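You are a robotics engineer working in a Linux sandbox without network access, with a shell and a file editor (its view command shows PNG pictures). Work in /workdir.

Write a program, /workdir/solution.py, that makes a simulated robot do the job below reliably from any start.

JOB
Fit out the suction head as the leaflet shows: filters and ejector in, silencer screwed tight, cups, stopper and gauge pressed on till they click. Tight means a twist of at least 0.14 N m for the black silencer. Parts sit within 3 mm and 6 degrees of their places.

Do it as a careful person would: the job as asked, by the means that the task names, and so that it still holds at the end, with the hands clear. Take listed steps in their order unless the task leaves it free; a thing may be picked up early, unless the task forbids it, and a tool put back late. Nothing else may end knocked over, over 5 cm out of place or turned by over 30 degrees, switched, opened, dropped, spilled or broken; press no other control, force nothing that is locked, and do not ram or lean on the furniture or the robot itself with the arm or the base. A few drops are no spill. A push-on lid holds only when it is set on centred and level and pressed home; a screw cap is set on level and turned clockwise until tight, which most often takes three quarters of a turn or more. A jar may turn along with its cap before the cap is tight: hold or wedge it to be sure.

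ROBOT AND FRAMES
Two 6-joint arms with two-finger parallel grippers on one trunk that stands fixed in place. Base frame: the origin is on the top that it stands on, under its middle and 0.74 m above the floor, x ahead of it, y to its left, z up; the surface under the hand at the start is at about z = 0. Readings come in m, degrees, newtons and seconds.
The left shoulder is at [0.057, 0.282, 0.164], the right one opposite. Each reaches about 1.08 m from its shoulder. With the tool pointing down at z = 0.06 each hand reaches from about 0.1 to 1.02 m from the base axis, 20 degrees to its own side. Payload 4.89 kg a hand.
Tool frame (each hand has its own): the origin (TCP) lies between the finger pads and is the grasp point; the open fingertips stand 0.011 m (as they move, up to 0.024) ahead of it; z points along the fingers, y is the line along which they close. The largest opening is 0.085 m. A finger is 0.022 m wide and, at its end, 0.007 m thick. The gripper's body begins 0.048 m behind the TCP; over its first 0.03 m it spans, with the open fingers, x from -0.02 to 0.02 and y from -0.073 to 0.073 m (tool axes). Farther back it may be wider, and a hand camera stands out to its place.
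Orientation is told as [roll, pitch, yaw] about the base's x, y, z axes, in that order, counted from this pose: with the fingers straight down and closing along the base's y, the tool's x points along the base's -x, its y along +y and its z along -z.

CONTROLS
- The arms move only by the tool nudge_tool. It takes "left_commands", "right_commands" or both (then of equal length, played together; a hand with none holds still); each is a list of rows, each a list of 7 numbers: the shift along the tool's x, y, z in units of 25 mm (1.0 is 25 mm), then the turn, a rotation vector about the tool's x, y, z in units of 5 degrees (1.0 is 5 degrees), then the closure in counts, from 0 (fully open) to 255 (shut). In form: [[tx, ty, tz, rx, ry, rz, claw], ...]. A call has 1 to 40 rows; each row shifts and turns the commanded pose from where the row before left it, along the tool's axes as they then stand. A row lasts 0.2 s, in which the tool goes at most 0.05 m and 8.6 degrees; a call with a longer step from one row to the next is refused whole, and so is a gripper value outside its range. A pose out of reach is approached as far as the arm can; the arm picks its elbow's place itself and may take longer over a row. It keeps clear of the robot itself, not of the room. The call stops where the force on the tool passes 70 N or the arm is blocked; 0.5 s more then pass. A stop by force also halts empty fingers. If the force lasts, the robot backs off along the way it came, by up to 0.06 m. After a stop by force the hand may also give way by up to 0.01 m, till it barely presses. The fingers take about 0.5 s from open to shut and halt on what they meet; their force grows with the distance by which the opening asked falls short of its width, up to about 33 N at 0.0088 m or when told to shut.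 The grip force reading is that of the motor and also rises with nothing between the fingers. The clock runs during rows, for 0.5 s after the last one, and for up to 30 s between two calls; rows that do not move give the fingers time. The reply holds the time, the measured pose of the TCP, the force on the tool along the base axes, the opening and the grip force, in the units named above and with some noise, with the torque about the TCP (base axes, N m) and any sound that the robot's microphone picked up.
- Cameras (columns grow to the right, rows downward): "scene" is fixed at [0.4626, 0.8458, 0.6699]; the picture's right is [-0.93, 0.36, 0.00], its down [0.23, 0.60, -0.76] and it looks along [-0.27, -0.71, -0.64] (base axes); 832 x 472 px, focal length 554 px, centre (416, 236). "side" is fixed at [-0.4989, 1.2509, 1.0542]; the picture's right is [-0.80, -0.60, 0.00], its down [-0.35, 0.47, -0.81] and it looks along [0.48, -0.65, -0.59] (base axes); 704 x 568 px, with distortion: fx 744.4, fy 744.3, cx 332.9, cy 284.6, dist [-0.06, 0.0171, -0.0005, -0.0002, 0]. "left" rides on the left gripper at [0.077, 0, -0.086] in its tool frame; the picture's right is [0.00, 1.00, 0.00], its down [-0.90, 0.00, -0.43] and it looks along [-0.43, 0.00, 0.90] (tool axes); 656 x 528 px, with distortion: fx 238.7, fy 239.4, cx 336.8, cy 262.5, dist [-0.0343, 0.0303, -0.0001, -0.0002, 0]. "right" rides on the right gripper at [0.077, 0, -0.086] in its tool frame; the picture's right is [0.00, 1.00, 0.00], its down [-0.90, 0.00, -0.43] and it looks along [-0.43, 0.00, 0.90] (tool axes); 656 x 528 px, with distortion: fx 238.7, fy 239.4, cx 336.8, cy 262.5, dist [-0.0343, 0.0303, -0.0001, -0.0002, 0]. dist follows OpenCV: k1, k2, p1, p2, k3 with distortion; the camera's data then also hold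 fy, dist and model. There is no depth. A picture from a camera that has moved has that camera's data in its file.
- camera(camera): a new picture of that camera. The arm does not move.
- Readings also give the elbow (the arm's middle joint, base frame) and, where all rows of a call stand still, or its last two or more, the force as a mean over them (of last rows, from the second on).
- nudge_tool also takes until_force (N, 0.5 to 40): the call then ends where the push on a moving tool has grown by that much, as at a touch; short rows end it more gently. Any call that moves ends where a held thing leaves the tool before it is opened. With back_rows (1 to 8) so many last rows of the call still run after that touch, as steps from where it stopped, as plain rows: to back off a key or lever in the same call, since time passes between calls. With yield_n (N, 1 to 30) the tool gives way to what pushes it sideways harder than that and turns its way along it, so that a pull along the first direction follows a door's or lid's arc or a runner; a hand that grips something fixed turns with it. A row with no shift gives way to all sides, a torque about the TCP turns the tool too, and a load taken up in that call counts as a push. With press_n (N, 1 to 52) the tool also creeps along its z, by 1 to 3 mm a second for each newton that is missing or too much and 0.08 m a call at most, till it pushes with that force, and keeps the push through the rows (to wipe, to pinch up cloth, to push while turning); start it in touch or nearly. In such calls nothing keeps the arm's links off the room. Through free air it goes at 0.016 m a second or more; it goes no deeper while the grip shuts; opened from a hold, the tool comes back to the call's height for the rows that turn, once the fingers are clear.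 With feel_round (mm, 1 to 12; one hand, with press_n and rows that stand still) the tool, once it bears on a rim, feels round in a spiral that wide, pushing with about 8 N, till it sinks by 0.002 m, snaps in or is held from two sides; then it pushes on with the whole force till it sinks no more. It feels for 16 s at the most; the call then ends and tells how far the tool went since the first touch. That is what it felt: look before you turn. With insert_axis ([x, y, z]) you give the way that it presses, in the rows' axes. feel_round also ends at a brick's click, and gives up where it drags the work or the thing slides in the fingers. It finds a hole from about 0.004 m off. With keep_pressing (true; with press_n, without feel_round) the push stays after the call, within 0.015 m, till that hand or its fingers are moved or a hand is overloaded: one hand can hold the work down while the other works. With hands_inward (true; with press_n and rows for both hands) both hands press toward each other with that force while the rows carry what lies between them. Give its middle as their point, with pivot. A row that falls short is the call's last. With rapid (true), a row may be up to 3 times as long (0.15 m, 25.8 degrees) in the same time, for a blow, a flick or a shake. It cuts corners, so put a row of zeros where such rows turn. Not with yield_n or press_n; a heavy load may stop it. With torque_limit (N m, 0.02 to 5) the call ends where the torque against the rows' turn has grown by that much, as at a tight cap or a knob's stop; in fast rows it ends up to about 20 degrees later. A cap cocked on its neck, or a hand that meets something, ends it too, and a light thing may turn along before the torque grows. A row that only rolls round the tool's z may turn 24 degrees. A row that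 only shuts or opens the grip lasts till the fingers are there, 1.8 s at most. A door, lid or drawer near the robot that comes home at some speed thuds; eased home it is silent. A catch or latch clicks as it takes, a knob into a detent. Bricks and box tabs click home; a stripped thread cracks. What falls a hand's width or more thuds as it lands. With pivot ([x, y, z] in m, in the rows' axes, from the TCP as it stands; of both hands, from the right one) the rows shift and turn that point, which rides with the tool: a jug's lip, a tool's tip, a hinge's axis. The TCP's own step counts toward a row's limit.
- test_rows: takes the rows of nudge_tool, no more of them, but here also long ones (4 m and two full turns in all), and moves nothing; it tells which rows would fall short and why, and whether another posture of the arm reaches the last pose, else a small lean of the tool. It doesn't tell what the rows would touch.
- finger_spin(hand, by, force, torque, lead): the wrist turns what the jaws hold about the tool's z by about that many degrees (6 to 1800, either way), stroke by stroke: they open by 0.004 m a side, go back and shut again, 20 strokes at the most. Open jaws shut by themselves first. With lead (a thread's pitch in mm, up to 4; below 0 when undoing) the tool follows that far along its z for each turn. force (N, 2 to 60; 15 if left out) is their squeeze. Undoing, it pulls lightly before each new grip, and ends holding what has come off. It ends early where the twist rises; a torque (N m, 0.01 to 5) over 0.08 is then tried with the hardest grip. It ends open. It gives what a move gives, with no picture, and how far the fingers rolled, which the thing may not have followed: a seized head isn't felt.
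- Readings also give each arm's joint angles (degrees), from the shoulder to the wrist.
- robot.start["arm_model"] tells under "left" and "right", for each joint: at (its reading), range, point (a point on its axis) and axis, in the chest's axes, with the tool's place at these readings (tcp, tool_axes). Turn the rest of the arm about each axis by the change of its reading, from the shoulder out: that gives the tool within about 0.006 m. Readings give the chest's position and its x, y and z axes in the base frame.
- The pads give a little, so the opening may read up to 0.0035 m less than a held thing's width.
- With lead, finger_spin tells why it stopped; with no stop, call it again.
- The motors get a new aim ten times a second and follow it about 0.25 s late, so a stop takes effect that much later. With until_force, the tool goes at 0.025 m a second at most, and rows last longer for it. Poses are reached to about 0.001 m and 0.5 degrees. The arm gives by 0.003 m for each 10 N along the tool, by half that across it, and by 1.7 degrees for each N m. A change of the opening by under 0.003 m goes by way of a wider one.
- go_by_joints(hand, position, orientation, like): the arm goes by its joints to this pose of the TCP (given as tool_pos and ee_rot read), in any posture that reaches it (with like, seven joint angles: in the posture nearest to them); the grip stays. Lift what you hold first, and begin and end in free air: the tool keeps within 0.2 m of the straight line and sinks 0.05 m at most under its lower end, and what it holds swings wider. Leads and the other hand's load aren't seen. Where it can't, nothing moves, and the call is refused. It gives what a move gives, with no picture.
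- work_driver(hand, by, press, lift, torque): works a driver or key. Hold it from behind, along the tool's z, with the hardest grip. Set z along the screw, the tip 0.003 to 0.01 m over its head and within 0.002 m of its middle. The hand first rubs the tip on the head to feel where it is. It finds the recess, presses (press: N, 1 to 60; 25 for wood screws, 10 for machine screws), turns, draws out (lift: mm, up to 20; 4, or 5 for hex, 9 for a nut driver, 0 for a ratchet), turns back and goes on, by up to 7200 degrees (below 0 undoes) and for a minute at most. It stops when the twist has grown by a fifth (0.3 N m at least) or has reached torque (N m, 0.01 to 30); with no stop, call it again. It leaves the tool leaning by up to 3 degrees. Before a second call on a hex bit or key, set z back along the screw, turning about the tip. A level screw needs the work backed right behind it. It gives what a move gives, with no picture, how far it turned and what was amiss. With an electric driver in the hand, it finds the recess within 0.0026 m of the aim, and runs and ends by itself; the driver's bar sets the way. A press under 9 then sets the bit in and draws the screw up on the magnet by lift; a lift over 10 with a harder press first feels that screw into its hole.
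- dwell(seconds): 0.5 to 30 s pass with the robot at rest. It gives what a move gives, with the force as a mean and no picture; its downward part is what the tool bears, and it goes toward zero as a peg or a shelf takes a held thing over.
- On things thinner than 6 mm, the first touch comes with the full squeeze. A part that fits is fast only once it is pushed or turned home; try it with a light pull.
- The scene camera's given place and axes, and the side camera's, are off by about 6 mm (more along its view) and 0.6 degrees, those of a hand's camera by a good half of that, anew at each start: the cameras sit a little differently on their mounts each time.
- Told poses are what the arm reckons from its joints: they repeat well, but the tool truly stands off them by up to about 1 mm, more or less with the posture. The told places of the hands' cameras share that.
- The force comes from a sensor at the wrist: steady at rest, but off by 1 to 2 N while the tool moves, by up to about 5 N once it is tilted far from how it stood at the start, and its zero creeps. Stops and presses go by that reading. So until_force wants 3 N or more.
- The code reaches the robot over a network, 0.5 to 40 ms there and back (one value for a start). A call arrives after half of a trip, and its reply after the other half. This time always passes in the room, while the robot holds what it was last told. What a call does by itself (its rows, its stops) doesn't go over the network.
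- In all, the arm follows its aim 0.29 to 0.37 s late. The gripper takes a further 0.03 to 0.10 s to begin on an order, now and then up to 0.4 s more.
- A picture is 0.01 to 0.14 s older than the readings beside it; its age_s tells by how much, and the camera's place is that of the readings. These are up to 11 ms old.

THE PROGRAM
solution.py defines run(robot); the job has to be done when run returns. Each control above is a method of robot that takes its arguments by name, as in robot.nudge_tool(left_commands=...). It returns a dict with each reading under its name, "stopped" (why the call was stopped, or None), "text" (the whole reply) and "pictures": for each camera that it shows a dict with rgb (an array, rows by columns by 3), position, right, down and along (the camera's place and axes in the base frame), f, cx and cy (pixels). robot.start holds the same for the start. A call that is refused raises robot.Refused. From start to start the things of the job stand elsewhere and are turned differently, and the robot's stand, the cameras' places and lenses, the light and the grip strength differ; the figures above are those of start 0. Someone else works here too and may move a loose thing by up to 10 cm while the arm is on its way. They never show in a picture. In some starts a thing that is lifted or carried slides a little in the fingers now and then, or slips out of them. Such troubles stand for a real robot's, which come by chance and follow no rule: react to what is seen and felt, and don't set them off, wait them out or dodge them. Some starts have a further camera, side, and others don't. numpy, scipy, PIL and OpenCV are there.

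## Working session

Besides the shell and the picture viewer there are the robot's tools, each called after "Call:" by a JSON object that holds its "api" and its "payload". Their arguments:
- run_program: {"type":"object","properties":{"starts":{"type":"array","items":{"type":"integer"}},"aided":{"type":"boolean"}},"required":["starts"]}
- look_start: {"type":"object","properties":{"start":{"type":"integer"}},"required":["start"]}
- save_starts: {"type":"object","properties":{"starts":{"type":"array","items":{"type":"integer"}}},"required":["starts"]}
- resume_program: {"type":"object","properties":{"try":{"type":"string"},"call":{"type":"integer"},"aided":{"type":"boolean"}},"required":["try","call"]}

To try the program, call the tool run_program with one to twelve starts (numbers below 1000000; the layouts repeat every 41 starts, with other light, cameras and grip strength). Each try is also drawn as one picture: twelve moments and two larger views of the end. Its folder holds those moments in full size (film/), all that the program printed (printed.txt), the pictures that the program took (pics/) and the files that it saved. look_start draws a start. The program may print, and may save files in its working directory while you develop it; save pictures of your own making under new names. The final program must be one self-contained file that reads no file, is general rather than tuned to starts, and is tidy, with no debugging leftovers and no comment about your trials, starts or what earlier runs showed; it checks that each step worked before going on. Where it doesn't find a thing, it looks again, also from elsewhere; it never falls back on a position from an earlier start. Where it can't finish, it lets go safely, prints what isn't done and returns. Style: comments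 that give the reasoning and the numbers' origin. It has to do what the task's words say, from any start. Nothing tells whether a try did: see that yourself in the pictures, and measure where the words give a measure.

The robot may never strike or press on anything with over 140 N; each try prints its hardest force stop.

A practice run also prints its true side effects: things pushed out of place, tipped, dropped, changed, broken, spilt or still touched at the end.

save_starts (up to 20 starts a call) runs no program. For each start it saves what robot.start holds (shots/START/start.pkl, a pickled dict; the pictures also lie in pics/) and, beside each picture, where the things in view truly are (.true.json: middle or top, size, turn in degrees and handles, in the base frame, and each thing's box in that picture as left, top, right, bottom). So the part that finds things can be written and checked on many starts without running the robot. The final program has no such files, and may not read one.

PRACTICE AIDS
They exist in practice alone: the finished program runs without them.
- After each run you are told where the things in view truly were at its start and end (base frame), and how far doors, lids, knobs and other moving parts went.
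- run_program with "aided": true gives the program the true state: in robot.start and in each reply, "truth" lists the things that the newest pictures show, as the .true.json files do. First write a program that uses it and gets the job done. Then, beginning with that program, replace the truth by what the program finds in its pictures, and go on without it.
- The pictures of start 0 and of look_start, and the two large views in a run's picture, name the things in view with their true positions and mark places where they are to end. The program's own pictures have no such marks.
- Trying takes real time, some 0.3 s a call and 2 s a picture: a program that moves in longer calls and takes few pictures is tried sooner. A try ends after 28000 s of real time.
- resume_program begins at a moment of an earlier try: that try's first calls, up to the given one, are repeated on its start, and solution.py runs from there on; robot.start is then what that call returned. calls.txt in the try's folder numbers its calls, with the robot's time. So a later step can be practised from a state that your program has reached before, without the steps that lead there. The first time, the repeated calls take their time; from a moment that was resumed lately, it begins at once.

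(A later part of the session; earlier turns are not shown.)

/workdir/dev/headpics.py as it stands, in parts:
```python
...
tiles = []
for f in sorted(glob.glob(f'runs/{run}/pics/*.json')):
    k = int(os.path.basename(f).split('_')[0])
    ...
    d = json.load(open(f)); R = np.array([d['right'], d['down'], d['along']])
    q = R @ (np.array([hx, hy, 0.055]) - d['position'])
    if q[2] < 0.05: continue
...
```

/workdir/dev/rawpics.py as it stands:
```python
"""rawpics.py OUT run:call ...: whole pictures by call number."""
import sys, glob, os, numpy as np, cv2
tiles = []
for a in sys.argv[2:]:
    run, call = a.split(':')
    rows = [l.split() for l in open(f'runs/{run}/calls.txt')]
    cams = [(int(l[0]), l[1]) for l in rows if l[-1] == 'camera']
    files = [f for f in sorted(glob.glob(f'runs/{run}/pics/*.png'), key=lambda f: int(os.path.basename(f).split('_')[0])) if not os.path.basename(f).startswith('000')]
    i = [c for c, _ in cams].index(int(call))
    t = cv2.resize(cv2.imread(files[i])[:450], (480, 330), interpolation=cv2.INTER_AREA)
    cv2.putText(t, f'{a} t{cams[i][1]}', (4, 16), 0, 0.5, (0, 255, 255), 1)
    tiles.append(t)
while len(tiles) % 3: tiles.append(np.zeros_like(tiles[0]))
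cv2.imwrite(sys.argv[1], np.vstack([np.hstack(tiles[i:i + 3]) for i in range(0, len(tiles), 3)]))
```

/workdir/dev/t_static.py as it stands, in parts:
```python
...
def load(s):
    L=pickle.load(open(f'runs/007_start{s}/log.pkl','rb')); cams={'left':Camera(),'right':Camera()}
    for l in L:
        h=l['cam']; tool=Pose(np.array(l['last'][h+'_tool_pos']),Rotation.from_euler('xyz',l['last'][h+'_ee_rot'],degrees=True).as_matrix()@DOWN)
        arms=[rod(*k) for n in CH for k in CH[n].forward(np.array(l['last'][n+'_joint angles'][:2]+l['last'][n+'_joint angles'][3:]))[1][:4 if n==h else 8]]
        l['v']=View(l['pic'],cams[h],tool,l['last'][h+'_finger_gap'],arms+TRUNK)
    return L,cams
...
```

Call:
{"api": "run_program", "payload": {"starts": [82,83,84,87,89,93,95]}}

```text
start 82: the program ran to its end; ended at 782 s after 470 calls; force stops 0; side effects: none; picture: runs/029_start82/film.png
truly, at the start (base frame, m): white filter middle [0.377, -0.366, 0.012], turned 44.0 degrees; white filter middle [0.241, -0.263, 0.012], turned 6.0 degrees; white filter middle [0.589, -0.212, 0.012], turned 54.0 degrees; white filter middle [0.359, 0.003, 0.012], turned -89.0 degrees; white filter middle [0.39, 0.03, 0.012], turned -41.0 degrees; white filter middle [0.151, -0.127, 0.012], turned 39.0 degrees; green ejector cartridge middle [0.239, -0.215, 0.018], turned 24.0 degrees; large suction cup middle [0.15, 0.109, 0.017], turned -3.0 degrees; small suction cup middle [0.354, 0.317, 0.023], turned 43.0 degrees; large suction cup middle [0.29, 0.47, 0.016], turned 61.0 degrees; large suction cup middle [0.166, 0.194, 0.017], turned -17.0 degrees; small suction cup middle [0.457, 0.255, 0.012], turned -124.0 degrees; large suction cup middle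 [0.499, 0.387, 0.017], turned -168.0 degrees; black silencer middle [0.449, -0.03, 0.019], turned 85.0 degrees; red stopper middle [0.139, -0.032, 0.013], turned 143.0 degrees; vacuum gauge middle [0.449, -0.216, 0.023], turned -67.0 degrees
truly, at the end (base frame, m): white filter middle [0.257, 0.164, 0.051], turned 109.0 degrees; white filter middle [0.313, 0.105, 0.051], turned 21.0 degrees; white filter middle [0.313, 0.164, 0.051], turned 68.0 degrees; white filter middle [0.257, 0.046, 0.051], turned -59.0 degrees; white filter middle [0.313, 0.046, 0.051], turned -41.0 degrees; white filter middle [0.257, 0.105, 0.051], turned 54.0 degrees; green ejector cartridge middle [0.311, -0.013, 0.054], turned 70.0 degrees; large suction cup middle [0.313, 0.046, 0.058], turned -3.0 degrees; small suction cup middle [0.313, 0.105, 0.058], turned -1.0 degrees; large suction cup middle [0.257, 0.046, 0.058], turned -95.0 degrees; large suction cup middle [0.313, 0.164, 0.058], turned -91.0 degrees; small suction cup middle [0.257, 0.105, 0.058], turned -55.0 degrees; large suction cup middle [0.257, 0.164, 0.058], turned 146.0 degrees; black silencer middle [0.311, -0.012, 0.06], turned 108.0 degrees; red stopper middle [0.257, -0.012, 0.051], turned 158.0 degrees; vacuum gauge middle [0.285, -0.068, 0.055], turned 8.0 degrees
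Done: all parts are fitted.

start 83: the program ran to its end; ended at 876 s after 498 calls; force stops 0; side effects: none; picture: runs/029_start83/film.png
truly, at the start (base frame, m): white filter middle [0.426, -0.411, 0.012], turned -98.0 degrees; white filter middle [0.476, -0.357, 0.012], turned -56.0 degrees; white filter middle [0.479, -0.194, 0.012], turned 92.0 degrees; white filter middle [0.464, 0.132, 0.012], turned 2.0 degrees; white filter middle [0.46, -0.023, 0.012], turned -63.0 degrees; white filter middle [0.598, -0.206, 0.012], turned -159.0 degrees; green ejector cartridge middle [0.475, -0.272, 0.018], turned -112.0 degrees; large suction cup middle [0.416, 0.488, 0.017], turned -124.0 degrees; small suction cup middle [0.225, 0.305, 0.017], turned 32.0 degrees; large suction cup middle [0.216, 0.428, 0.017], turned 95.0 degrees; large suction cup middle [0.392, 0.089, 0.017], turned 49.0 degrees; small suction cup middle [0.272, 0.226, 0.012], turned 102.0 degrees; large suction cup middle [0.476, 0.366, 0.017], turned 102.0 degrees; black silencer middle [0.404, -0.081, 0.019], turned -85.0 degrees; red stopper middle [0.461, -0.138, 0.013], turned 65.0 degrees; vacuum gauge middle [0.232, -0.402, 0.017], turned 106.0 degrees
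truly, at the end (base frame, m): white filter middle [0.313, 0.104, 0.051], turned -84.0 degrees; white filter middle [0.257, 0.105, 0.051], turned 34.0 degrees; white filter middle [0.313, 0.045, 0.051], turned 121.0 degrees; white filter middle [0.257, 0.164, 0.051], turned -13.0 degrees; white filter middle [0.313, 0.164, 0.051], turned -129.0 degrees; green ejector cartridge middle [0.311, -0.013, 0.054], turned -67.0 degrees; large suction cup middle [0.313, 0.164, 0.058], turned 177.0 degrees; small suction cup middle [0.313, 0.105, 0.058], turned -103.0 degrees; large suction cup middle [0.313, 0.046, 0.058], turned -85.0 degrees; large suction cup middle [0.257, 0.046, 0.058], turned 34.0 degrees; small suction cup middle [0.257, 0.105, 0.058], turned -59.0 degrees; large suction cup middle [0.257, 0.164, 0.058], turned 57.0 degrees; black silencer middle [0.311, -0.012, 0.06], turned -63.0 degrees; red stopper middle [0.257, -0.012, 0.051], turned 95.0 degrees; vacuum gauge middle [0.285, -0.068, 0.055], turned -29.0 degrees; cup board middle [0.368, 0.313, 0.007], turned -93.0 degrees
Done: all parts are fitted.

start 84: the program ran to its end; ended at 799 s after 473 calls; force stops 0; side effects: none; picture: runs/029_start84/film.png
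truly, at the start (base frame, m): white filter middle [0.377, -0.485, 0.012], turned -165.0 degrees; white filter middle [0.427, -0.099, 0.012], turned -46.0 degrees; white filter middle [0.463, -0.181, 0.012], turned -169.0 degrees; white filter middle [0.457, -0.145, 0.012], turned -155.0 degrees; white filter middle [0.462, -0.402, 0.012], turned -97.0 degrees; white filter middle [0.22, -0.291, 0.012], turned -155.0 degrees; green ejector cartridge middle [0.203, -0.217, 0.018], turned -21.0 degrees; large suction cup middle [0.414, -0.024, 0.017], turned 10.0 degrees; small suction cup middle [0.184, 0.257, 0.017], turned 22.0 degrees; large suction cup middle [0.519, 0.321, 0.017], turned 49.0 degrees; large suction cup middle [0.125, 0.313, 0.017], turned 107.0 degrees; small suction cup middle [0.519, 0.242, 0.017], turned 113.0 degrees; large suction cup middle [0.518, 0.135, 0.017], turned -120.0 degrees; black silencer middle [0.208, -0.34, 0.019], turned 134.0 degrees; red stopper middle [0.275, -0.463, 0.013], turned -5.0 degrees; vacuum gauge middle [0.549, -0.401, 0.017], turned -135.0 degrees
truly, at the end (base frame, m): white filter middle [0.313, 0.063, 0.051], turned -89.0 degrees; white filter middle [0.257, -0.055, 0.051], turned -30.0 degrees; white filter middle [0.257, 0.005, 0.051], turned -138.0 degrees; white filter middle [0.314, -0.054, 0.051], turned -170.0 degrees; white filter middle [0.257, 0.064, 0.051], turned -20.0 degrees; white filter middle [0.313, 0.004, 0.051], turned -138.0 degrees; green ejector cartridge middle [0.311, -0.112, 0.054], turned 55.0 degrees; large suction cup middle [0.257, -0.054, 0.058], turned 10.0 degrees; small suction cup middle [0.257, 0.005, 0.058], turned -114.0 degrees; large suction cup middle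 [0.313, 0.064, 0.058], turned 20.0 degrees; large suction cup middle [0.257, 0.064, 0.058], turned -43.0 degrees; small suction cup middle [0.313, 0.005, 0.058], turned 69.0 degrees; large suction cup middle [0.313, -0.054, 0.058], turned -150.0 degrees; black silencer middle [0.311, -0.112, 0.06], turned 78.0 degrees; red stopper middle [0.257, -0.112, 0.051], turned 29.0 degrees; vacuum gauge middle [0.285, -0.168, 0.055], turned -136.0 degrees
Done: all parts are fitted.

start 87: the program ran to its end; ended at 825 s after 456 calls; force stops 0; side effects: none; picture: runs/029_start87/film.png
truly, at the start (base frame, m): white filter middle [0.263, -0.416, 0.012], turned 81.0 degrees; white filter middle [0.58, -0.314, 0.012], turned -73.0 degrees; white filter middle [0.191, -0.175, 0.012], turned -61.0 degrees; white filter middle [0.42, -0.229, 0.018], turned -148.0 degrees; white filter middle [0.39, 0.017, 0.012], turned -9.0 degrees; white filter middle [0.33, -0.159, 0.018], turned -11.0 degrees; green ejector cartridge middle [0.136, -0.116, 0.018], turned -165.0 degrees; large suction cup middle [0.526, 0.365, 0.017], turned -120.0 degrees; small suction cup middle [0.389, 0.159, 0.017], turned -56.0 degrees; large suction cup middle [0.191, 0.09, 0.017], turned -128.0 degrees; large suction cup middle [0.17, 0.274, 0.017], turned -36.0 degrees; small suction cup middle [0.386, 0.085, 0.017], turned -32.0 degrees; large suction cup middle [0.396, 0.417, 0.023], turned -79.0 degrees; black silencer middle [0.49, -0.255, 0.019], turned -97.0 degrees; red stopper middle [0.305, -0.27, 0.019], turned 174.0 degrees; vacuum gauge middle [0.213, -0.314, 0.017], turned 161.0 degrees
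truly, at the end (base frame, m): white filter middle [0.313, 0.105, 0.051], turned 97.0 degrees; white filter middle [0.257, 0.164, 0.051], turned -16.0 degrees; white filter middle [0.313, 0.164, 0.051], turned -17.0 degrees; white filter middle [0.313, 0.046, 0.051], turned -58.0 degrees; white filter middle [0.257, 0.105, 0.051], turned 8.0 degrees; white filter middle [0.257, 0.046, 0.051], turned 49.0 degrees; green ejector cartridge middle [0.311, -0.012, 0.054], turned -164.0 degrees; large suction cup middle [0.313, 0.164, 0.058], turned -165.0 degrees; small suction cup middle [0.257, 0.105, 0.058], turned -63.0 degrees; large suction cup middle [0.257, 0.046, 0.058], turned -158.0 degrees; large suction cup middle [0.313, 0.046, 0.058], turned 163.0 degrees; small suction cup middle [0.313, 0.105, 0.058], turned -32.0 degrees; large suction cup middle [0.257, 0.164, 0.058], turned -44.0 degrees; black silencer middle [0.311, -0.012, 0.06], turned -52.0 degrees; red stopper middle [0.257, -0.012, 0.051], turned 147.0 degrees; vacuum gauge middle [0.285, -0.068, 0.055], turned -36.0 degrees
Done: all parts are fitted.

start 89: the program ran to its end; ended at 997 s after 541 calls; force stops 0; side effects: none; picture: runs/029_start89/film.png
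truly, at the start (base frame, m): white filter middle [0.374, -0.104, 0.012], turned 14.0 degrees; white filter middle [0.421, -0.426, 0.012], turned 167.0 degrees; white filter middle [0.413, -0.324, 0.012], turned 38.0 degrees; white filter middle [0.376, -0.045, 0.012], turned 127.0 degrees; white filter middle [0.251, -0.459, 0.006], turned -8.0 degrees; white filter middle [0.223, -0.267, 0.018], turned -52.0 degrees; green ejector cartridge middle [0.398, -0.193, 0.018], turned 151.0 degrees; large suction cup middle [0.168, 0.157, 0.017], turned -143.0 degrees; small suction cup middle [0.466, 0.327, 0.017], turned 109.0 degrees; large suction cup middle [0.234, 0.206, 0.017], turned 156.0 degrees; large suction cup middle [0.211, 0.299, 0.017], turned 158.0 degrees; small suction cup middle [0.43, 0.064, 0.017], turned 21.0 degrees; large suction cup middle [0.312, 0.37, 0.017], turned -11.0 degrees; black silencer middle [0.217, -0.333, 0.025], turned -158.0 degrees; red stopper middle [0.309, -0.444, 0.013], turned -79.0 degrees; vacuum gauge middle [0.516, -0.35, 0.017], turned 42.0 degrees
truly, at the end (base frame, m): white filter middle [0.257, 0.064, 0.051], turned 44.0 degrees; white filter middle [0.313, 0.064, 0.051], turned -118.0 degrees; white filter middle [0.313, 0.005, 0.051], turned 84.0 degrees; white filter middle [0.313, -0.054, 0.051], turned 128.0 degrees; white filter middle [0.257, -0.054, 0.051], turned -133.0 degrees; white filter middle [0.256, 0.005, 0.051], turned -64.0 degrees; green ejector cartridge middle [0.311, -0.113, 0.054], turned 165.0 degrees; large suction cup middle [0.257, -0.054, 0.058], turned -158.0 degrees; small suction cup middle [0.313, 0.005, 0.058], turned 73.0 degrees; large suction cup middle [0.313, -0.054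, 0.058], turned 110.0 degrees; large suction cup middle [0.257, 0.064, 0.058], turned -8.0 degrees; small suction cup middle [0.257, 0.005, 0.058], turned 21.0 degrees; large suction cup middle [0.313, 0.064, 0.058], turned -131.0 degrees; black silencer middle [0.311, -0.112, 0.06], turned -8.0 degrees; red stopper middle [0.257, -0.112, 0.051], turned 72.0 degrees; vacuum gauge middle [0.285, -0.168, 0.055], turned 87.0 degrees
Done: all parts are fitted.

start 93: the program ran to its end; ended at 925 s after 509 calls; force stops 0; side effects: none; picture: runs/029_start93/film.png
truly, at the start (base frame, m): white filter middle [0.217, -0.361, 0.012], turned -99.0 degrees; white filter middle [0.346, -0.007, 0.012], turned -41.0 degrees; white filter middle [0.38, -0.169, 0.006], turned 10.0 degrees; white filter middle [0.281, -0.25, 0.018], turned 142.0 degrees; white filter middle [0.41, -0.034, 0.012], turned 180.0 degrees; white filter middle [0.473, 0.007, 0.012], turned 116.0 degrees; green ejector cartridge middle [0.177, -0.365, 0.018], turned -28.0 degrees; large suction cup middle [0.104, 0.105, 0.017], turned 66.0 degrees; small suction cup middle [0.43, 0.132, 0.017], turned -178.0 degrees; large suction cup middle [0.324, 0.26, 0.023], turned 177.0 degrees; large suction cup middle [0.22, 0.014, 0.017], turned -46.0 degrees; small suction cup middle [0.465, 0.252, 0.017], turned -83.0 degrees; large suction cup middle [0.386, 0.07, 0.017], turned -88.0 degrees; black silencer middle [0.569, -0.241, 0.019], turned 1.0 degrees; red stopper middle [0.465, -0.069, 0.013], turned -41.0 degrees; vacuum gauge middle [0.41, -0.163, 0.017], turned -70.0 degrees
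truly, at the end (base frame, m): white filter middle [0.257, 0.115, 0.051], turned -57.0 degrees; white filter middle [0.313, 0.055, 0.051], turned -7.0 degrees; white filter middle [0.257, -0.003, 0.051], turned 0.0 degrees; white filter middle [0.313, -0.004, 0.051], turned 172.0 degrees; white filter middle [0.257, 0.055, 0.051], turned -164.0 degrees; white filter middle [0.313, 0.114, 0.051], turned 130.0 degrees; large suction cup middle [0.257, 0.114, 0.058], turned 96.0 degrees; small suction cup middle [0.257, 0.055, 0.058], turned 151.0 degrees; large suction cup middle [0.313, 0.114, 0.058], turned 178.0 degrees; large suction cup middle [0.313, -0.004, 0.058], turned -92.0 degrees; small suction cup middle [0.313, 0.055, 0.058], turned -128.0 degrees; large suction cup middle [0.257, -0.004, 0.058], turned -103.0 degrees; black silencer middle [0.311, -0.062, 0.06], turned 25.0 degrees; red stopper middle [0.257, -0.062, 0.051], turned -27.0 degrees; vacuum gauge middle [0.285, -0.118, 0.055], turned -55.0 degrees; cup board middle [0.328, 0.316, 0.007], turned -102.0 degrees
Done: all parts are fitted.

start 95: the program ran to its end; ended at 962 s after 545 calls; force stops 0; side effects: none; picture: runs/029_start95/film.png
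truly, at the start (base frame, m): white filter middle [0.308, -0.003, 0.012], turned 133.0 degrees; white filter middle [0.17, -0.305, 0.012], turned -4.0 degrees; white filter middle [0.399, -0.111, 0.018], turned 143.0 degrees; white filter middle [0.385, 0.205, 0.012], turned 80.0 degrees; white filter middle [0.446, 0.084, 0.012], turned 118.0 degrees; green ejector cartridge middle [0.457, 0.152, 0.018], turned 175.0 degrees; large suction cup middle [0.42, 0.334, 0.017], turned 135.0 degrees; small suction cup middle [0.249, 0.37, 0.023], turned 137.0 degrees; large suction cup middle [0.269, 0.576, 0.017], turned 141.0 degrees; large suction cup middle [0.347, 0.617, 0.017], turned 0.0 degrees; small suction cup middle [0.514, 0.53, 0.017], turned -14.0 degrees; large suction cup middle [0.358, 0.159, 0.017], turned 12.0 degrees; black silencer middle [0.478, -0.082, 0.019], turned 180.0 degrees; red stopper middle [0.432, 0.025, 0.013], turned 96.0 degrees; vacuum gauge middle [0.159, -0.175, 0.017], turned -56.0 degrees; suction head leaflet middle [0.614, 0.138, 0.133], turned -91.0 degrees
truly, at the end (base frame, m): white filter middle [0.257, 0.264, 0.051], turned -115.0 degrees; white filter middle [0.313, 0.264, 0.051], turned -81.0 degrees; white filter middle [0.257, 0.205, 0.051], turned 173.0 degrees; white filter middle [0.257, 0.146, 0.051], turned 66.0 degrees; white filter middle [0.313, 0.205, 0.051], turned 133.0 degrees; green ejector cartridge middle [0.311, 0.088, 0.054], turned 160.0 degrees; large suction cup middle [0.313, 0.146, 0.058], turned 91.0 degrees; small suction cup middle [0.257, 0.205, 0.058], turned 14.0 degrees; large suction cup middle [0.257, 0.264, 0.058], turned 97.0 degrees; large suction cup middle [0.313, 0.264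, 0.058], turned -59.0 degrees; small suction cup middle [0.313, 0.205, 0.058], turned -135.0 degrees; large suction cup middle [0.257, 0.146, 0.058], turned -18.0 degrees; black silencer middle [0.311, 0.088, 0.06], turned -157.0 degrees; red stopper middle [0.257, 0.088, 0.051], turned 81.0 degrees; vacuum gauge middle [0.285, 0.032, 0.055], turned -161.0 degrees; cup board middle [0.291, 0.433, 0.007], turned -76.0 degrees
Done: all parts are fitted.
```

```bash
cd /workdir; python dev/headpics.py 029_start83 0.285 0.105 330 480 6 0.1 /tmp/a.png; python dev/headpics.py 029_start95 0.285 0.205 380 560 6 0.1 /tmp/b.png; T=$(grep finger_spin runs/029_start93/calls.txt | head -1 | awk '{print $2}'); python dev/headpics.py 029_start93 0.311 -0.062 500 $T 3 0.06 /tmp/c.png; python -c "
import cv2, numpy as np
im=np.vstack([cv2.imread(f'/tmp/{x}.png') for x in 'abc']); cv2.imwrite('/tmp/a.png', cv2.resize(im,None,fx=0.75,fy=0.75,interpolation=cv2.INTER_AREA))"
```

```text
(no output)
```

View /tmp/a.png

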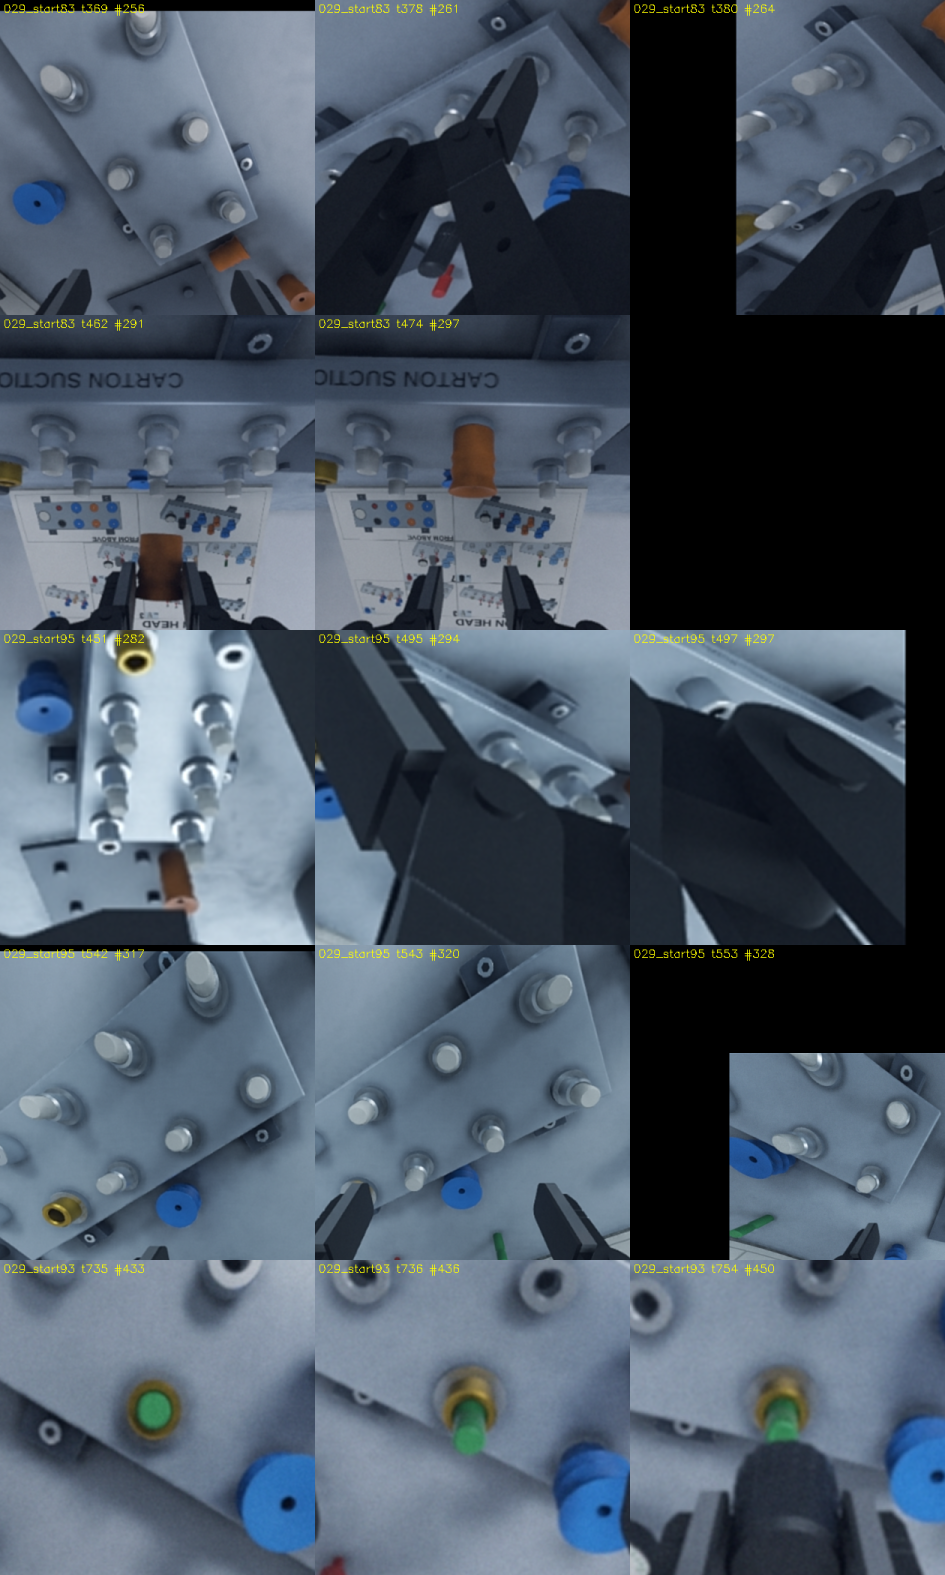

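Call:
{"api": "run_program", "payload": {"starts": [96,98,100,101,103,104]}}

```text
start 96: the program ran to its end; ended at 1002 s after 521 calls; force stops 0; side effects: none; picture: runs/030_start96/film.png
truly, at the start (base frame, m): white filter middle [0.557, 0.014, 0.012], turned 56.0 degrees; white filter middle [0.356, -0.06, 0.018], turned 8.0 degrees; white filter middle [0.439, 0.102, 0.012], turned -29.0 degrees; white filter middle [0.283, 0.0, 0.012], turned 144.0 degrees; white filter middle [0.343, 0.099, 0.012], turned 153.0 degrees; white filter middle [0.47, 0.198, 0.012], turned 175.0 degrees; green ejector cartridge middle [0.417, -0.197, 0.005], turned 81.0 degrees; large suction cup middle [0.162, 0.527, 0.017], turned 121.0 degrees; small suction cup middle [0.219, 0.444, 0.017], turned 62.0 degrees; large suction cup middle [0.307, 0.411, 0.023], turned 70.0 degrees; large suction cup middle [0.456, 0.468, 0.017], turned 107.0 degrees; small suction cup middle [0.355, 0.297, 0.017], turned -105.0 degrees; large suction cup middle [0.421, 0.26, 0.017], turned -159.0 degrees; black silencer middle [0.409, 0.042, 0.019], turned 70.0 degrees; red stopper middle [0.418, -0.317, 0.013], turned 60.0 degrees; vacuum gauge middle [0.357, 0.164, 0.017], turned 80.0 degrees
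truly, at the end (base frame, m): white filter middle [0.313, 0.205, 0.051], turned 26.0 degrees; white filter middle [0.313, 0.146, 0.051], turned -6.0 degrees; white filter middle [0.257, 0.204, 0.051], turned 1.0 degrees; white filter middle [0.313, 0.263, 0.051], turned -125.0 degrees; white filter middle [0.257, 0.146, 0.051], turned 123.0 degrees; white filter middle [0.257, 0.263, 0.051], turned -140.0 degrees; green ejector cartridge middle [0.311, 0.088, 0.054], turned 122.0 degrees; large suction cup middle [0.313, 0.264, 0.058], turned -30.0 degrees; small suction cup middle [0.313, 0.205, 0.058], turned -73.0 degrees; large suction cup middle [0.313, 0.146, 0.058], turned -65.0 degrees; large suction cup middle [0.257, 0.264, 0.058], turned 77.0 degrees; small suction cup middle [0.257, 0.205, 0.058], turned -104.0 degrees; large suction cup middle [0.257, 0.146, 0.058], turned 170.0 degrees; black silencer middle [0.311, 0.088, 0.06], turned 77.0 degrees; red stopper middle [0.257, 0.088, 0.051], turned -179.0 degrees; vacuum gauge middle [0.285, 0.032, 0.055], turned 35.0 degrees
Done: all parts are fitted.

start 98: the program ran to its end; ended at 824 s after 455 calls; force stops 0; side effects: none; picture: runs/030_start98/film.png
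truly, at the start (base frame, m): white filter middle [0.537, -0.319, 0.012], turned 177.0 degrees; white filter middle [0.419, -0.135, 0.012], turned 27.0 degrees; white filter middle [0.148, -0.286, 0.012], turned 74.0 degrees; white filter middle [0.376, 0.015, 0.012], turned 41.0 degrees; white filter middle [0.422, -0.037, 0.012], turned -134.0 degrees; white filter middle [0.355, -0.036, 0.012], turned 86.0 degrees; green ejector cartridge middle [0.387, -0.326, 0.024], turned 17.0 degrees; large suction cup middle [0.397, 0.066, 0.016], turned -173.0 degrees; small suction cup middle [0.396, 0.407, 0.017], turned 110.0 degrees; large suction cup middle [0.508, 0.218, 0.017], turned 162.0 degrees; large suction cup middle [0.413, 0.295, 0.016], turned 176.0 degrees; small suction cup middle [0.255, 0.329, 0.017], turned 90.0 degrees; large suction cup middle [0.376, 0.347, 0.017], turned -141.0 degrees; black silencer middle [0.344, -0.489, 0.019], turned -56.0 degrees; red stopper middle [0.379, -0.121, 0.013], turned -148.0 degrees; vacuum gauge middle [0.375, -0.392, 0.023], turned -87.0 degrees
truly, at the end (base frame, m): white filter middle [0.257, 0.064, 0.051], turned -169.0 degrees; white filter middle [0.313, 0.064, 0.051], turned 74.0 degrees; white filter middle [0.313, -0.054, 0.051], turned 42.0 degrees; green ejector cartridge middle [0.31, -0.112, 0.054], turned 48.0 degrees; large suction cup middle [0.257, -0.054, 0.058], turned 177.0 degrees; small suction cup middle [0.313, 0.005, 0.058], turned 52.0 degrees; large suction cup middle [0.313, 0.064, 0.058], turned 147.0 degrees; large suction cup middle [0.313, -0.054, 0.058], turned -138.0 degrees; small suction cup middle [0.257, 0.005, 0.058], turned -60.0 degrees; large suction cup middle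 [0.257, 0.064, 0.058], turned 159.0 degrees; black silencer middle [0.311, -0.112, 0.06], turned 19.0 degrees; red stopper middle [0.257, -0.112, 0.051], turned -148.0 degrees; vacuum gauge middle [0.285, -0.168, 0.055], turned -71.0 degrees; filter board middle [0.355, -0.335, 0.011], turned -90.0 degrees; parts bin middle [0.595, -0.58, 0.063], turned -90.0 degrees; cup board middle [0.349, 0.187, 0.007], turned -97.0 degrees
Done: all parts are fitted.

start 100: the program ran to its end; ended at 885 s after 491 calls; force stops 0; side effects: none; picture: runs/030_start100/film.png
truly, at the start (base frame, m): white filter middle [0.464, -0.195, 0.012], turned 103.0 degrees; white filter middle [0.225, 0.026, 0.012], turned -47.0 degrees; white filter middle [0.49, -0.272, 0.012], turned -41.0 degrees; white filter middle [0.256, -0.149, 0.012], turned 78.0 degrees; white filter middle [0.144, -0.244, 0.012], turned 22.0 degrees; white filter middle [0.324, -0.259, 0.018], turned 72.0 degrees; green ejector cartridge middle [0.389, -0.45, 0.018], turned 93.0 degrees; large suction cup middle [0.353, 0.058, 0.017], turned -60.0 degrees; small suction cup middle [0.227, 0.391, 0.017], turned -136.0 degrees; large suction cup middle [0.429, 0.072, 0.017], turned -102.0 degrees; large suction cup middle [0.453, -0.015, 0.017], turned 176.0 degrees; small suction cup middle [0.417, -0.071, 0.017], turned 145.0 degrees; large suction cup middle [0.354, -0.035, 0.017], turned 173.0 degrees; black silencer middle [0.45, -0.267, 0.022], turned -115.0 degrees; red stopper middle [0.241, -0.325, 0.013], turned -98.0 degrees; vacuum gauge middle [0.374, -0.157, 0.017], turned -84.0 degrees
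truly, at the end (base frame, m): white filter middle [0.257, 0.055, 0.051], turned 132.0 degrees; white filter middle [0.257, -0.004, 0.051], turned -3.0 degrees; white filter middle [0.313, 0.055, 0.051], turned 4.0 degrees; white filter middle [0.313, 0.114, 0.051], turned 49.0 degrees; white filter middle [0.257, 0.114, 0.051], turned 22.0 degrees; white filter middle [0.313, -0.004, 0.051], turned 118.0 degrees; green ejector cartridge middle [0.311, -0.062, 0.054], turned 154.0 degrees; large suction cup middle [0.257, -0.004, 0.058], turned -105.0 degrees; small suction cup middle [0.313, 0.055, 0.058], turned 59.0 degrees; large suction cup middle [0.257, 0.114, 0.058], turned -103.0 degrees; large suction cup middle [0.313, 0.114, 0.058], turned 177.0 degrees; small suction cup middle [0.257, 0.055, 0.058], turned 175.0 degrees; large suction cup middle [0.313, -0.004, 0.058], turned 127.0 degrees; black silencer middle [0.311, -0.062, 0.06], turned -81.0 degrees; red stopper middle [0.257, -0.062, 0.051], turned -84.0 degrees; vacuum gauge middle [0.285, -0.118, 0.055], turned -69.0 degrees
Done: all parts are fitted.

start 101: the program ran to its end; ended at 941 s after 505 calls; force stops 0; side effects: none; picture: runs/030_start101/film.png
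truly, at the start (base frame, m): white filter middle [0.332, -0.055, 0.012], turned -153.0 degrees; white filter middle [0.226, -0.134, 0.012], turned 109.0 degrees; white filter middle [0.418, 0.08, 0.012], turned 36.0 degrees; white filter middle [0.384, 0.21, 0.012], turned 0.0 degrees; white filter middle [0.469, 0.024, 0.012], turned -93.0 degrees; white filter middle [0.482, -0.029, 0.012], turned 14.0 degrees; green ejector cartridge middle [0.451, 0.061, 0.018], turned 84.0 degrees; large suction cup middle [0.56, 0.352, 0.017], turned 73.0 degrees; small suction cup middle [0.403, 0.291, 0.023], turned 45.0 degrees; large suction cup middle [0.196, 0.43, 0.017], turned -40.0 degrees; large suction cup middle [0.444, 0.151, 0.017], turned -146.0 degrees; small suction cup middle [0.362, 0.108, 0.017], turned -143.0 degrees; large suction cup middle [0.476, 0.491, 0.017], turned 140.0 degrees; black silencer middle [0.328, -0.317, 0.025], turned 54.0 degrees; red stopper middle [0.449, -0.246, 0.019], turned 75.0 degrees; vacuum gauge middle [0.298, -0.252, 0.023], turned -36.0 degrees
truly, at the end (base frame, m): white filter middle [0.258, 0.214, 0.051], turned -176.0 degrees; white filter middle [0.313, 0.096, 0.051], turned 20.0 degrees; white filter middle [0.313, 0.155, 0.051], turned -14.0 degrees; white filter middle [0.257, 0.155, 0.051], turned -63.0 degrees; white filter middle [0.258, 0.096, 0.051], turned 43.0 degrees; green ejector cartridge middle [0.311, 0.038, 0.054], turned 69.0 degrees; large suction cup middle [0.313, 0.214, 0.058], turned 132.0 degrees; small suction cup middle [0.257, 0.155, 0.058], turned 45.0 degrees; large suction cup middle [0.313, 0.096, 0.058], turned 139.0 degrees; large suction cup middle [0.257, 0.096, 0.058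], turned -176.0 degrees; small suction cup middle [0.313, 0.155, 0.058], turned -158.0 degrees; large suction cup middle [0.257, 0.214, 0.058], turned 110.0 degrees; black silencer middle [0.311, 0.038, 0.06], turned 58.0 degrees; red stopper middle [0.257, 0.038, 0.051], turned 105.0 degrees; vacuum gauge middle [0.285, -0.018, 0.055], turned 9.0 degrees; cup board middle [0.36, 0.372, 0.007], turned -92.0 degrees
Setback: the fingers did not close on the large cup.
Done: all parts are fitted.

start 103: the program ran to its end; ended at 842 s after 475 calls; force stops 0; side effects: none; picture: runs/030_start103/film.png
truly, at the start (base frame, m): white filter middle [0.47, -0.125, 0.012], turned -47.0 degrees; white filter middle [0.387, 0.034, 0.012], turned -4.0 degrees; white filter middle [0.427, -0.083, 0.012], turned -1.0 degrees; white filter middle [0.287, -0.295, 0.018], turned 77.0 degrees; white filter middle [0.478, -0.164, 0.012], turned -138.0 degrees; white filter middle [0.153, -0.113, 0.012], turned -173.0 degrees; green ejector cartridge middle [0.11, -0.074, 0.018], turned -144.0 degrees; large suction cup middle [0.457, 0.329, 0.017], turned -80.0 degrees; small suction cup middle [0.159, 0.212, 0.017], turned -28.0 degrees; large suction cup middle [0.468, 0.251, 0.017], turned 116.0 degrees; large suction cup middle [0.312, 0.508, 0.017], turned -110.0 degrees; small suction cup middle [0.306, 0.269, 0.023], turned -136.0 degrees; large suction cup middle [0.454, 0.155, 0.017], turned 64.0 degrees; black silencer middle [0.21, -0.27, 0.019], turned 178.0 degrees; red stopper middle [0.208, -0.2, 0.013], turned -178.0 degrees; vacuum gauge middle [0.444, 0.075, 0.017], turned 95.0 degrees
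truly, at the end (base frame, m): white filter middle [0.257, 0.163, 0.051], turned -1.0 degrees; white filter middle [0.257, 0.045, 0.051], turned -5.0 degrees; white filter middle [0.313, 0.045, 0.051], turned 14.0 degrees; white filter middle [0.313, 0.164, 0.051], turned -93.0 degrees; white filter middle [0.314, 0.105, 0.051], turned -173.0 degrees; green ejector cartridge middle [0.311, -0.012, 0.054], turned -115.0 degrees; large suction cup middle [0.313, 0.164, 0.058], turned -111.0 degrees; small suction cup middle [0.313, 0.105, 0.058], turned -118.0 degrees; large suction cup middle [0.313, 0.046, 0.058], turned 72.0 degrees; large suction cup middle [0.257, 0.164, 0.058], turned -170.0 degrees; small suction cup middle [0.257, 0.105, 0.058], turned -136.0 degrees; large suction cup middle [0.257, 0.046, 0.058], turned 34.0 degrees; black silencer middle [0.311, -0.012, 0.06], turned -83.0 degrees; red stopper middle [0.257, -0.012, 0.051], turned -133.0 degrees; vacuum gauge middle [0.285, -0.068, 0.055], turned 95.0 degrees; cup board middle [0.353, 0.288, 0.007], turned -90.0 degrees
Done: all parts are fitted.

start 104: the program ran to its end; ended at 896 s after 459 calls; force stops 0; side effects: none; picture: runs/030_start104/film.png
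truly, at the start (base frame, m): white filter middle [0.418, -0.023, 0.012], turned -141.0 degrees; white filter middle [0.243, -0.232, 0.012], turned -27.0 degrees; white filter middle [0.38, -0.314, 0.018], turned -90.0 degrees; white filter middle [0.436, -0.206, 0.018], turned -92.0 degrees; white filter middle [0.46, -0.113, 0.012], turned -16.0 degrees; white filter middle [0.265, -0.45, 0.012], turned 110.0 degrees; green ejector cartridge middle [0.411, -0.37, 0.024], turned 104.0 degrees; large suction cup middle [0.37, -0.054, 0.017], turned 61.0 degrees; small suction cup middle [0.392, 0.16, 0.023], turned 108.0 degrees; large suction cup middle [0.148, 0.104, 0.017], turned 99.0 degrees; large suction cup middle [0.26, 0.154, 0.017], turned 108.0 degrees; small suction cup middle [0.498, 0.24, 0.017], turned -5.0 degrees; large suction cup middle [0.158, 0.319, 0.017], turned 136.0 degrees; black silencer middle [0.39, -0.47, 0.019], turned -129.0 degrees; red stopper middle [0.253, -0.364, 0.013], turned -95.0 degrees; vacuum gauge middle [0.374, -0.217, 0.023], turned 39.0 degrees
truly, at the end (base frame, m): white filter middle [0.257, -0.054, 0.051], turned -127.0 degrees; white filter middle [0.257, 0.064, 0.051], turned 34.0 degrees; white filter middle [0.257, 0.004, 0.051], turned -14.0 degrees; white filter middle [0.313, -0.054, 0.051], turned -61.0 degrees; white filter middle [0.313, 0.064, 0.051], turned 16.0 degrees; white filter middle [0.313, 0.005, 0.051], turned 154.0 degrees; green ejector cartridge middle [0.311, -0.112, 0.054], turned 149.0 degrees; large suction cup middle [0.257, -0.054, 0.058], turned 46.0 degrees; small suction cup middle [0.257, 0.005, 0.058], turned 63.0 degrees; large suction cup middle [0.313, -0.054, 0.058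], turned 101.0 degrees; large suction cup middle [0.257, 0.064, 0.058], turned 98.0 degrees; small suction cup middle [0.313, 0.005, 0.058], turned -54.0 degrees; large suction cup middle [0.313, 0.064, 0.058], turned 1.0 degrees; black silencer middle [0.311, -0.112, 0.06], turned -60.0 degrees; red stopper middle [0.257, -0.112, 0.051], turned -97.0 degrees; vacuum gauge middle [0.285, -0.168, 0.055], turned 99.0 degrees
Done: all parts are fitted.
```

```bash
cd /workdir; cat > dev/sixfilters.py <<'EOF'
"""sixfilters.py run:hx:hy ...: the last two pictures that have all six filter ports in view before a cup is on."""
import sys, json, glob, os, numpy as np, cv2
rows = []
for a in sys.argv[1:]:
    run, hx, hy = a.split(':'); hx, hy = float(hx), float(hy)
    cams = [l.split() for l in open(f'runs/{run}/calls.txt') if l.split()[-1] == 'camera']
    files = [f for f in sorted(glob.glob(f'runs/{run}/pics/*.json'), key=lambda f: int(os.path.basename(f).split('_')[0])) if not os.path.basename(f).startswith('000')]
    ports = np.array([(hx + x, hy + y, 0.062) for x in (-.028, .028) for y in (-.059, 0, .059)])
    tiles = []
    for c, f in zip(cams, files):
        if float(c[1]) < 200: continue
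        d = json.load(open(f)); R = np.array([d['right'], d['down'], d['along']])
        q = (ports - d['position']) @ R.T
        if q[:, 2].min() < 0.03: continue
        px = np.array([d['cx'], d['cy']]) + d['f'] * q[:, :2] / q[:, 2:]
        if not ((px > 5).all() and (px[:, 0] < 650).all() and (px[:, 1] < 350).all()): continue
        im = cv2.imread(f[:-5] + '.png')
        cols = im[px[:, 1].astype(int), px[:, 0].astype(int)].astype(int)
        if (np.ptp(cols, axis=1) > 70).any(): break
        (u, v), r = (px.min(0) + px.max(0)) / 2, np.ptp(px, axis=0).max() / 2 + 30
        tile = cv2.warpAffine(im, np.array([[150 / r, 0, 150 - u * 150 / r], [0, 150 / r, 150 - v * 150 / r]]), (300, 300), flags=cv2.INTER_CUBIC)
        cv2.putText(tile, f'{run} t{c[1]} #{c[0]}', (4, 16), 0, 0.45, (0, 255, 255), 1)
        tiles.append(tile)
    tiles = ([np.zeros((300, 300, 3), np.uint8)] * 3 + tiles)[-3:]
    rows.append(np.hstack(tiles))
cv2.imwrite('/tmp/a.png', np.vstack(rows))
EOF
python dev/sixfilters.py 030_start98:0.285:0.005 030_start101:0.285:0.155 030_start103:0.285:0.105; awk '$2>480 && $2<760{printf "%s:%s:%s ", $1, $2, substr($4,1,3)}' runs/030_start101/calls.txt | tr ' ' '\n' | grep "cam\|fin" | tr '\n' ' '
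```

```text
283:480.7:cam 286:483.4:cam 289:485.1:cam 297:497.1:cam 303:507.9:cam 306:514.8:cam 309:516.7:cam 317:534.2:cam 322:543.9:cam 325:548.9:cam 328:550.6:cam 337:566.7:cam 340:568.4:cam 348:580.9:cam 354:593.5:cam 357:597.5:cam 360:599.2:cam 363:602.9:cam 366:605.0:cam 369:613.0:cam 372:614.9:cam 380:634.6:cam 388:648.7:cam 391:650.4:cam 399:669.7:cam 405:681.4:cam 408:686.6:cam 411:688.3:cam 425:710.9:cam 428:712.6:cam 433:719.2:cam 436:721.0:cam 444:742.3:cam 
```

View /tmp/a.png

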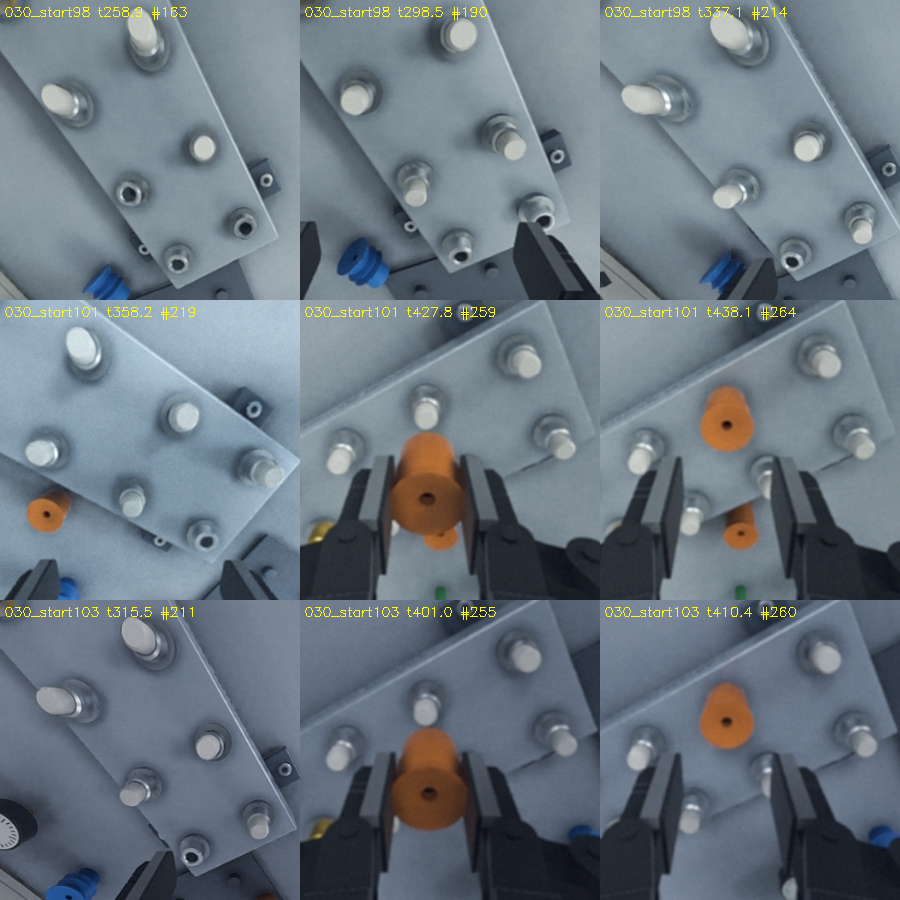

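```bash
cd /workdir; python dev/rawpics.py /tmp/a.png 030_start101:{325,328,337,340,357,363}; sha1sum solution.py
```

```text
42c7532f45b6eebd69314581571b01b4bf7f5c45  solution.py
```

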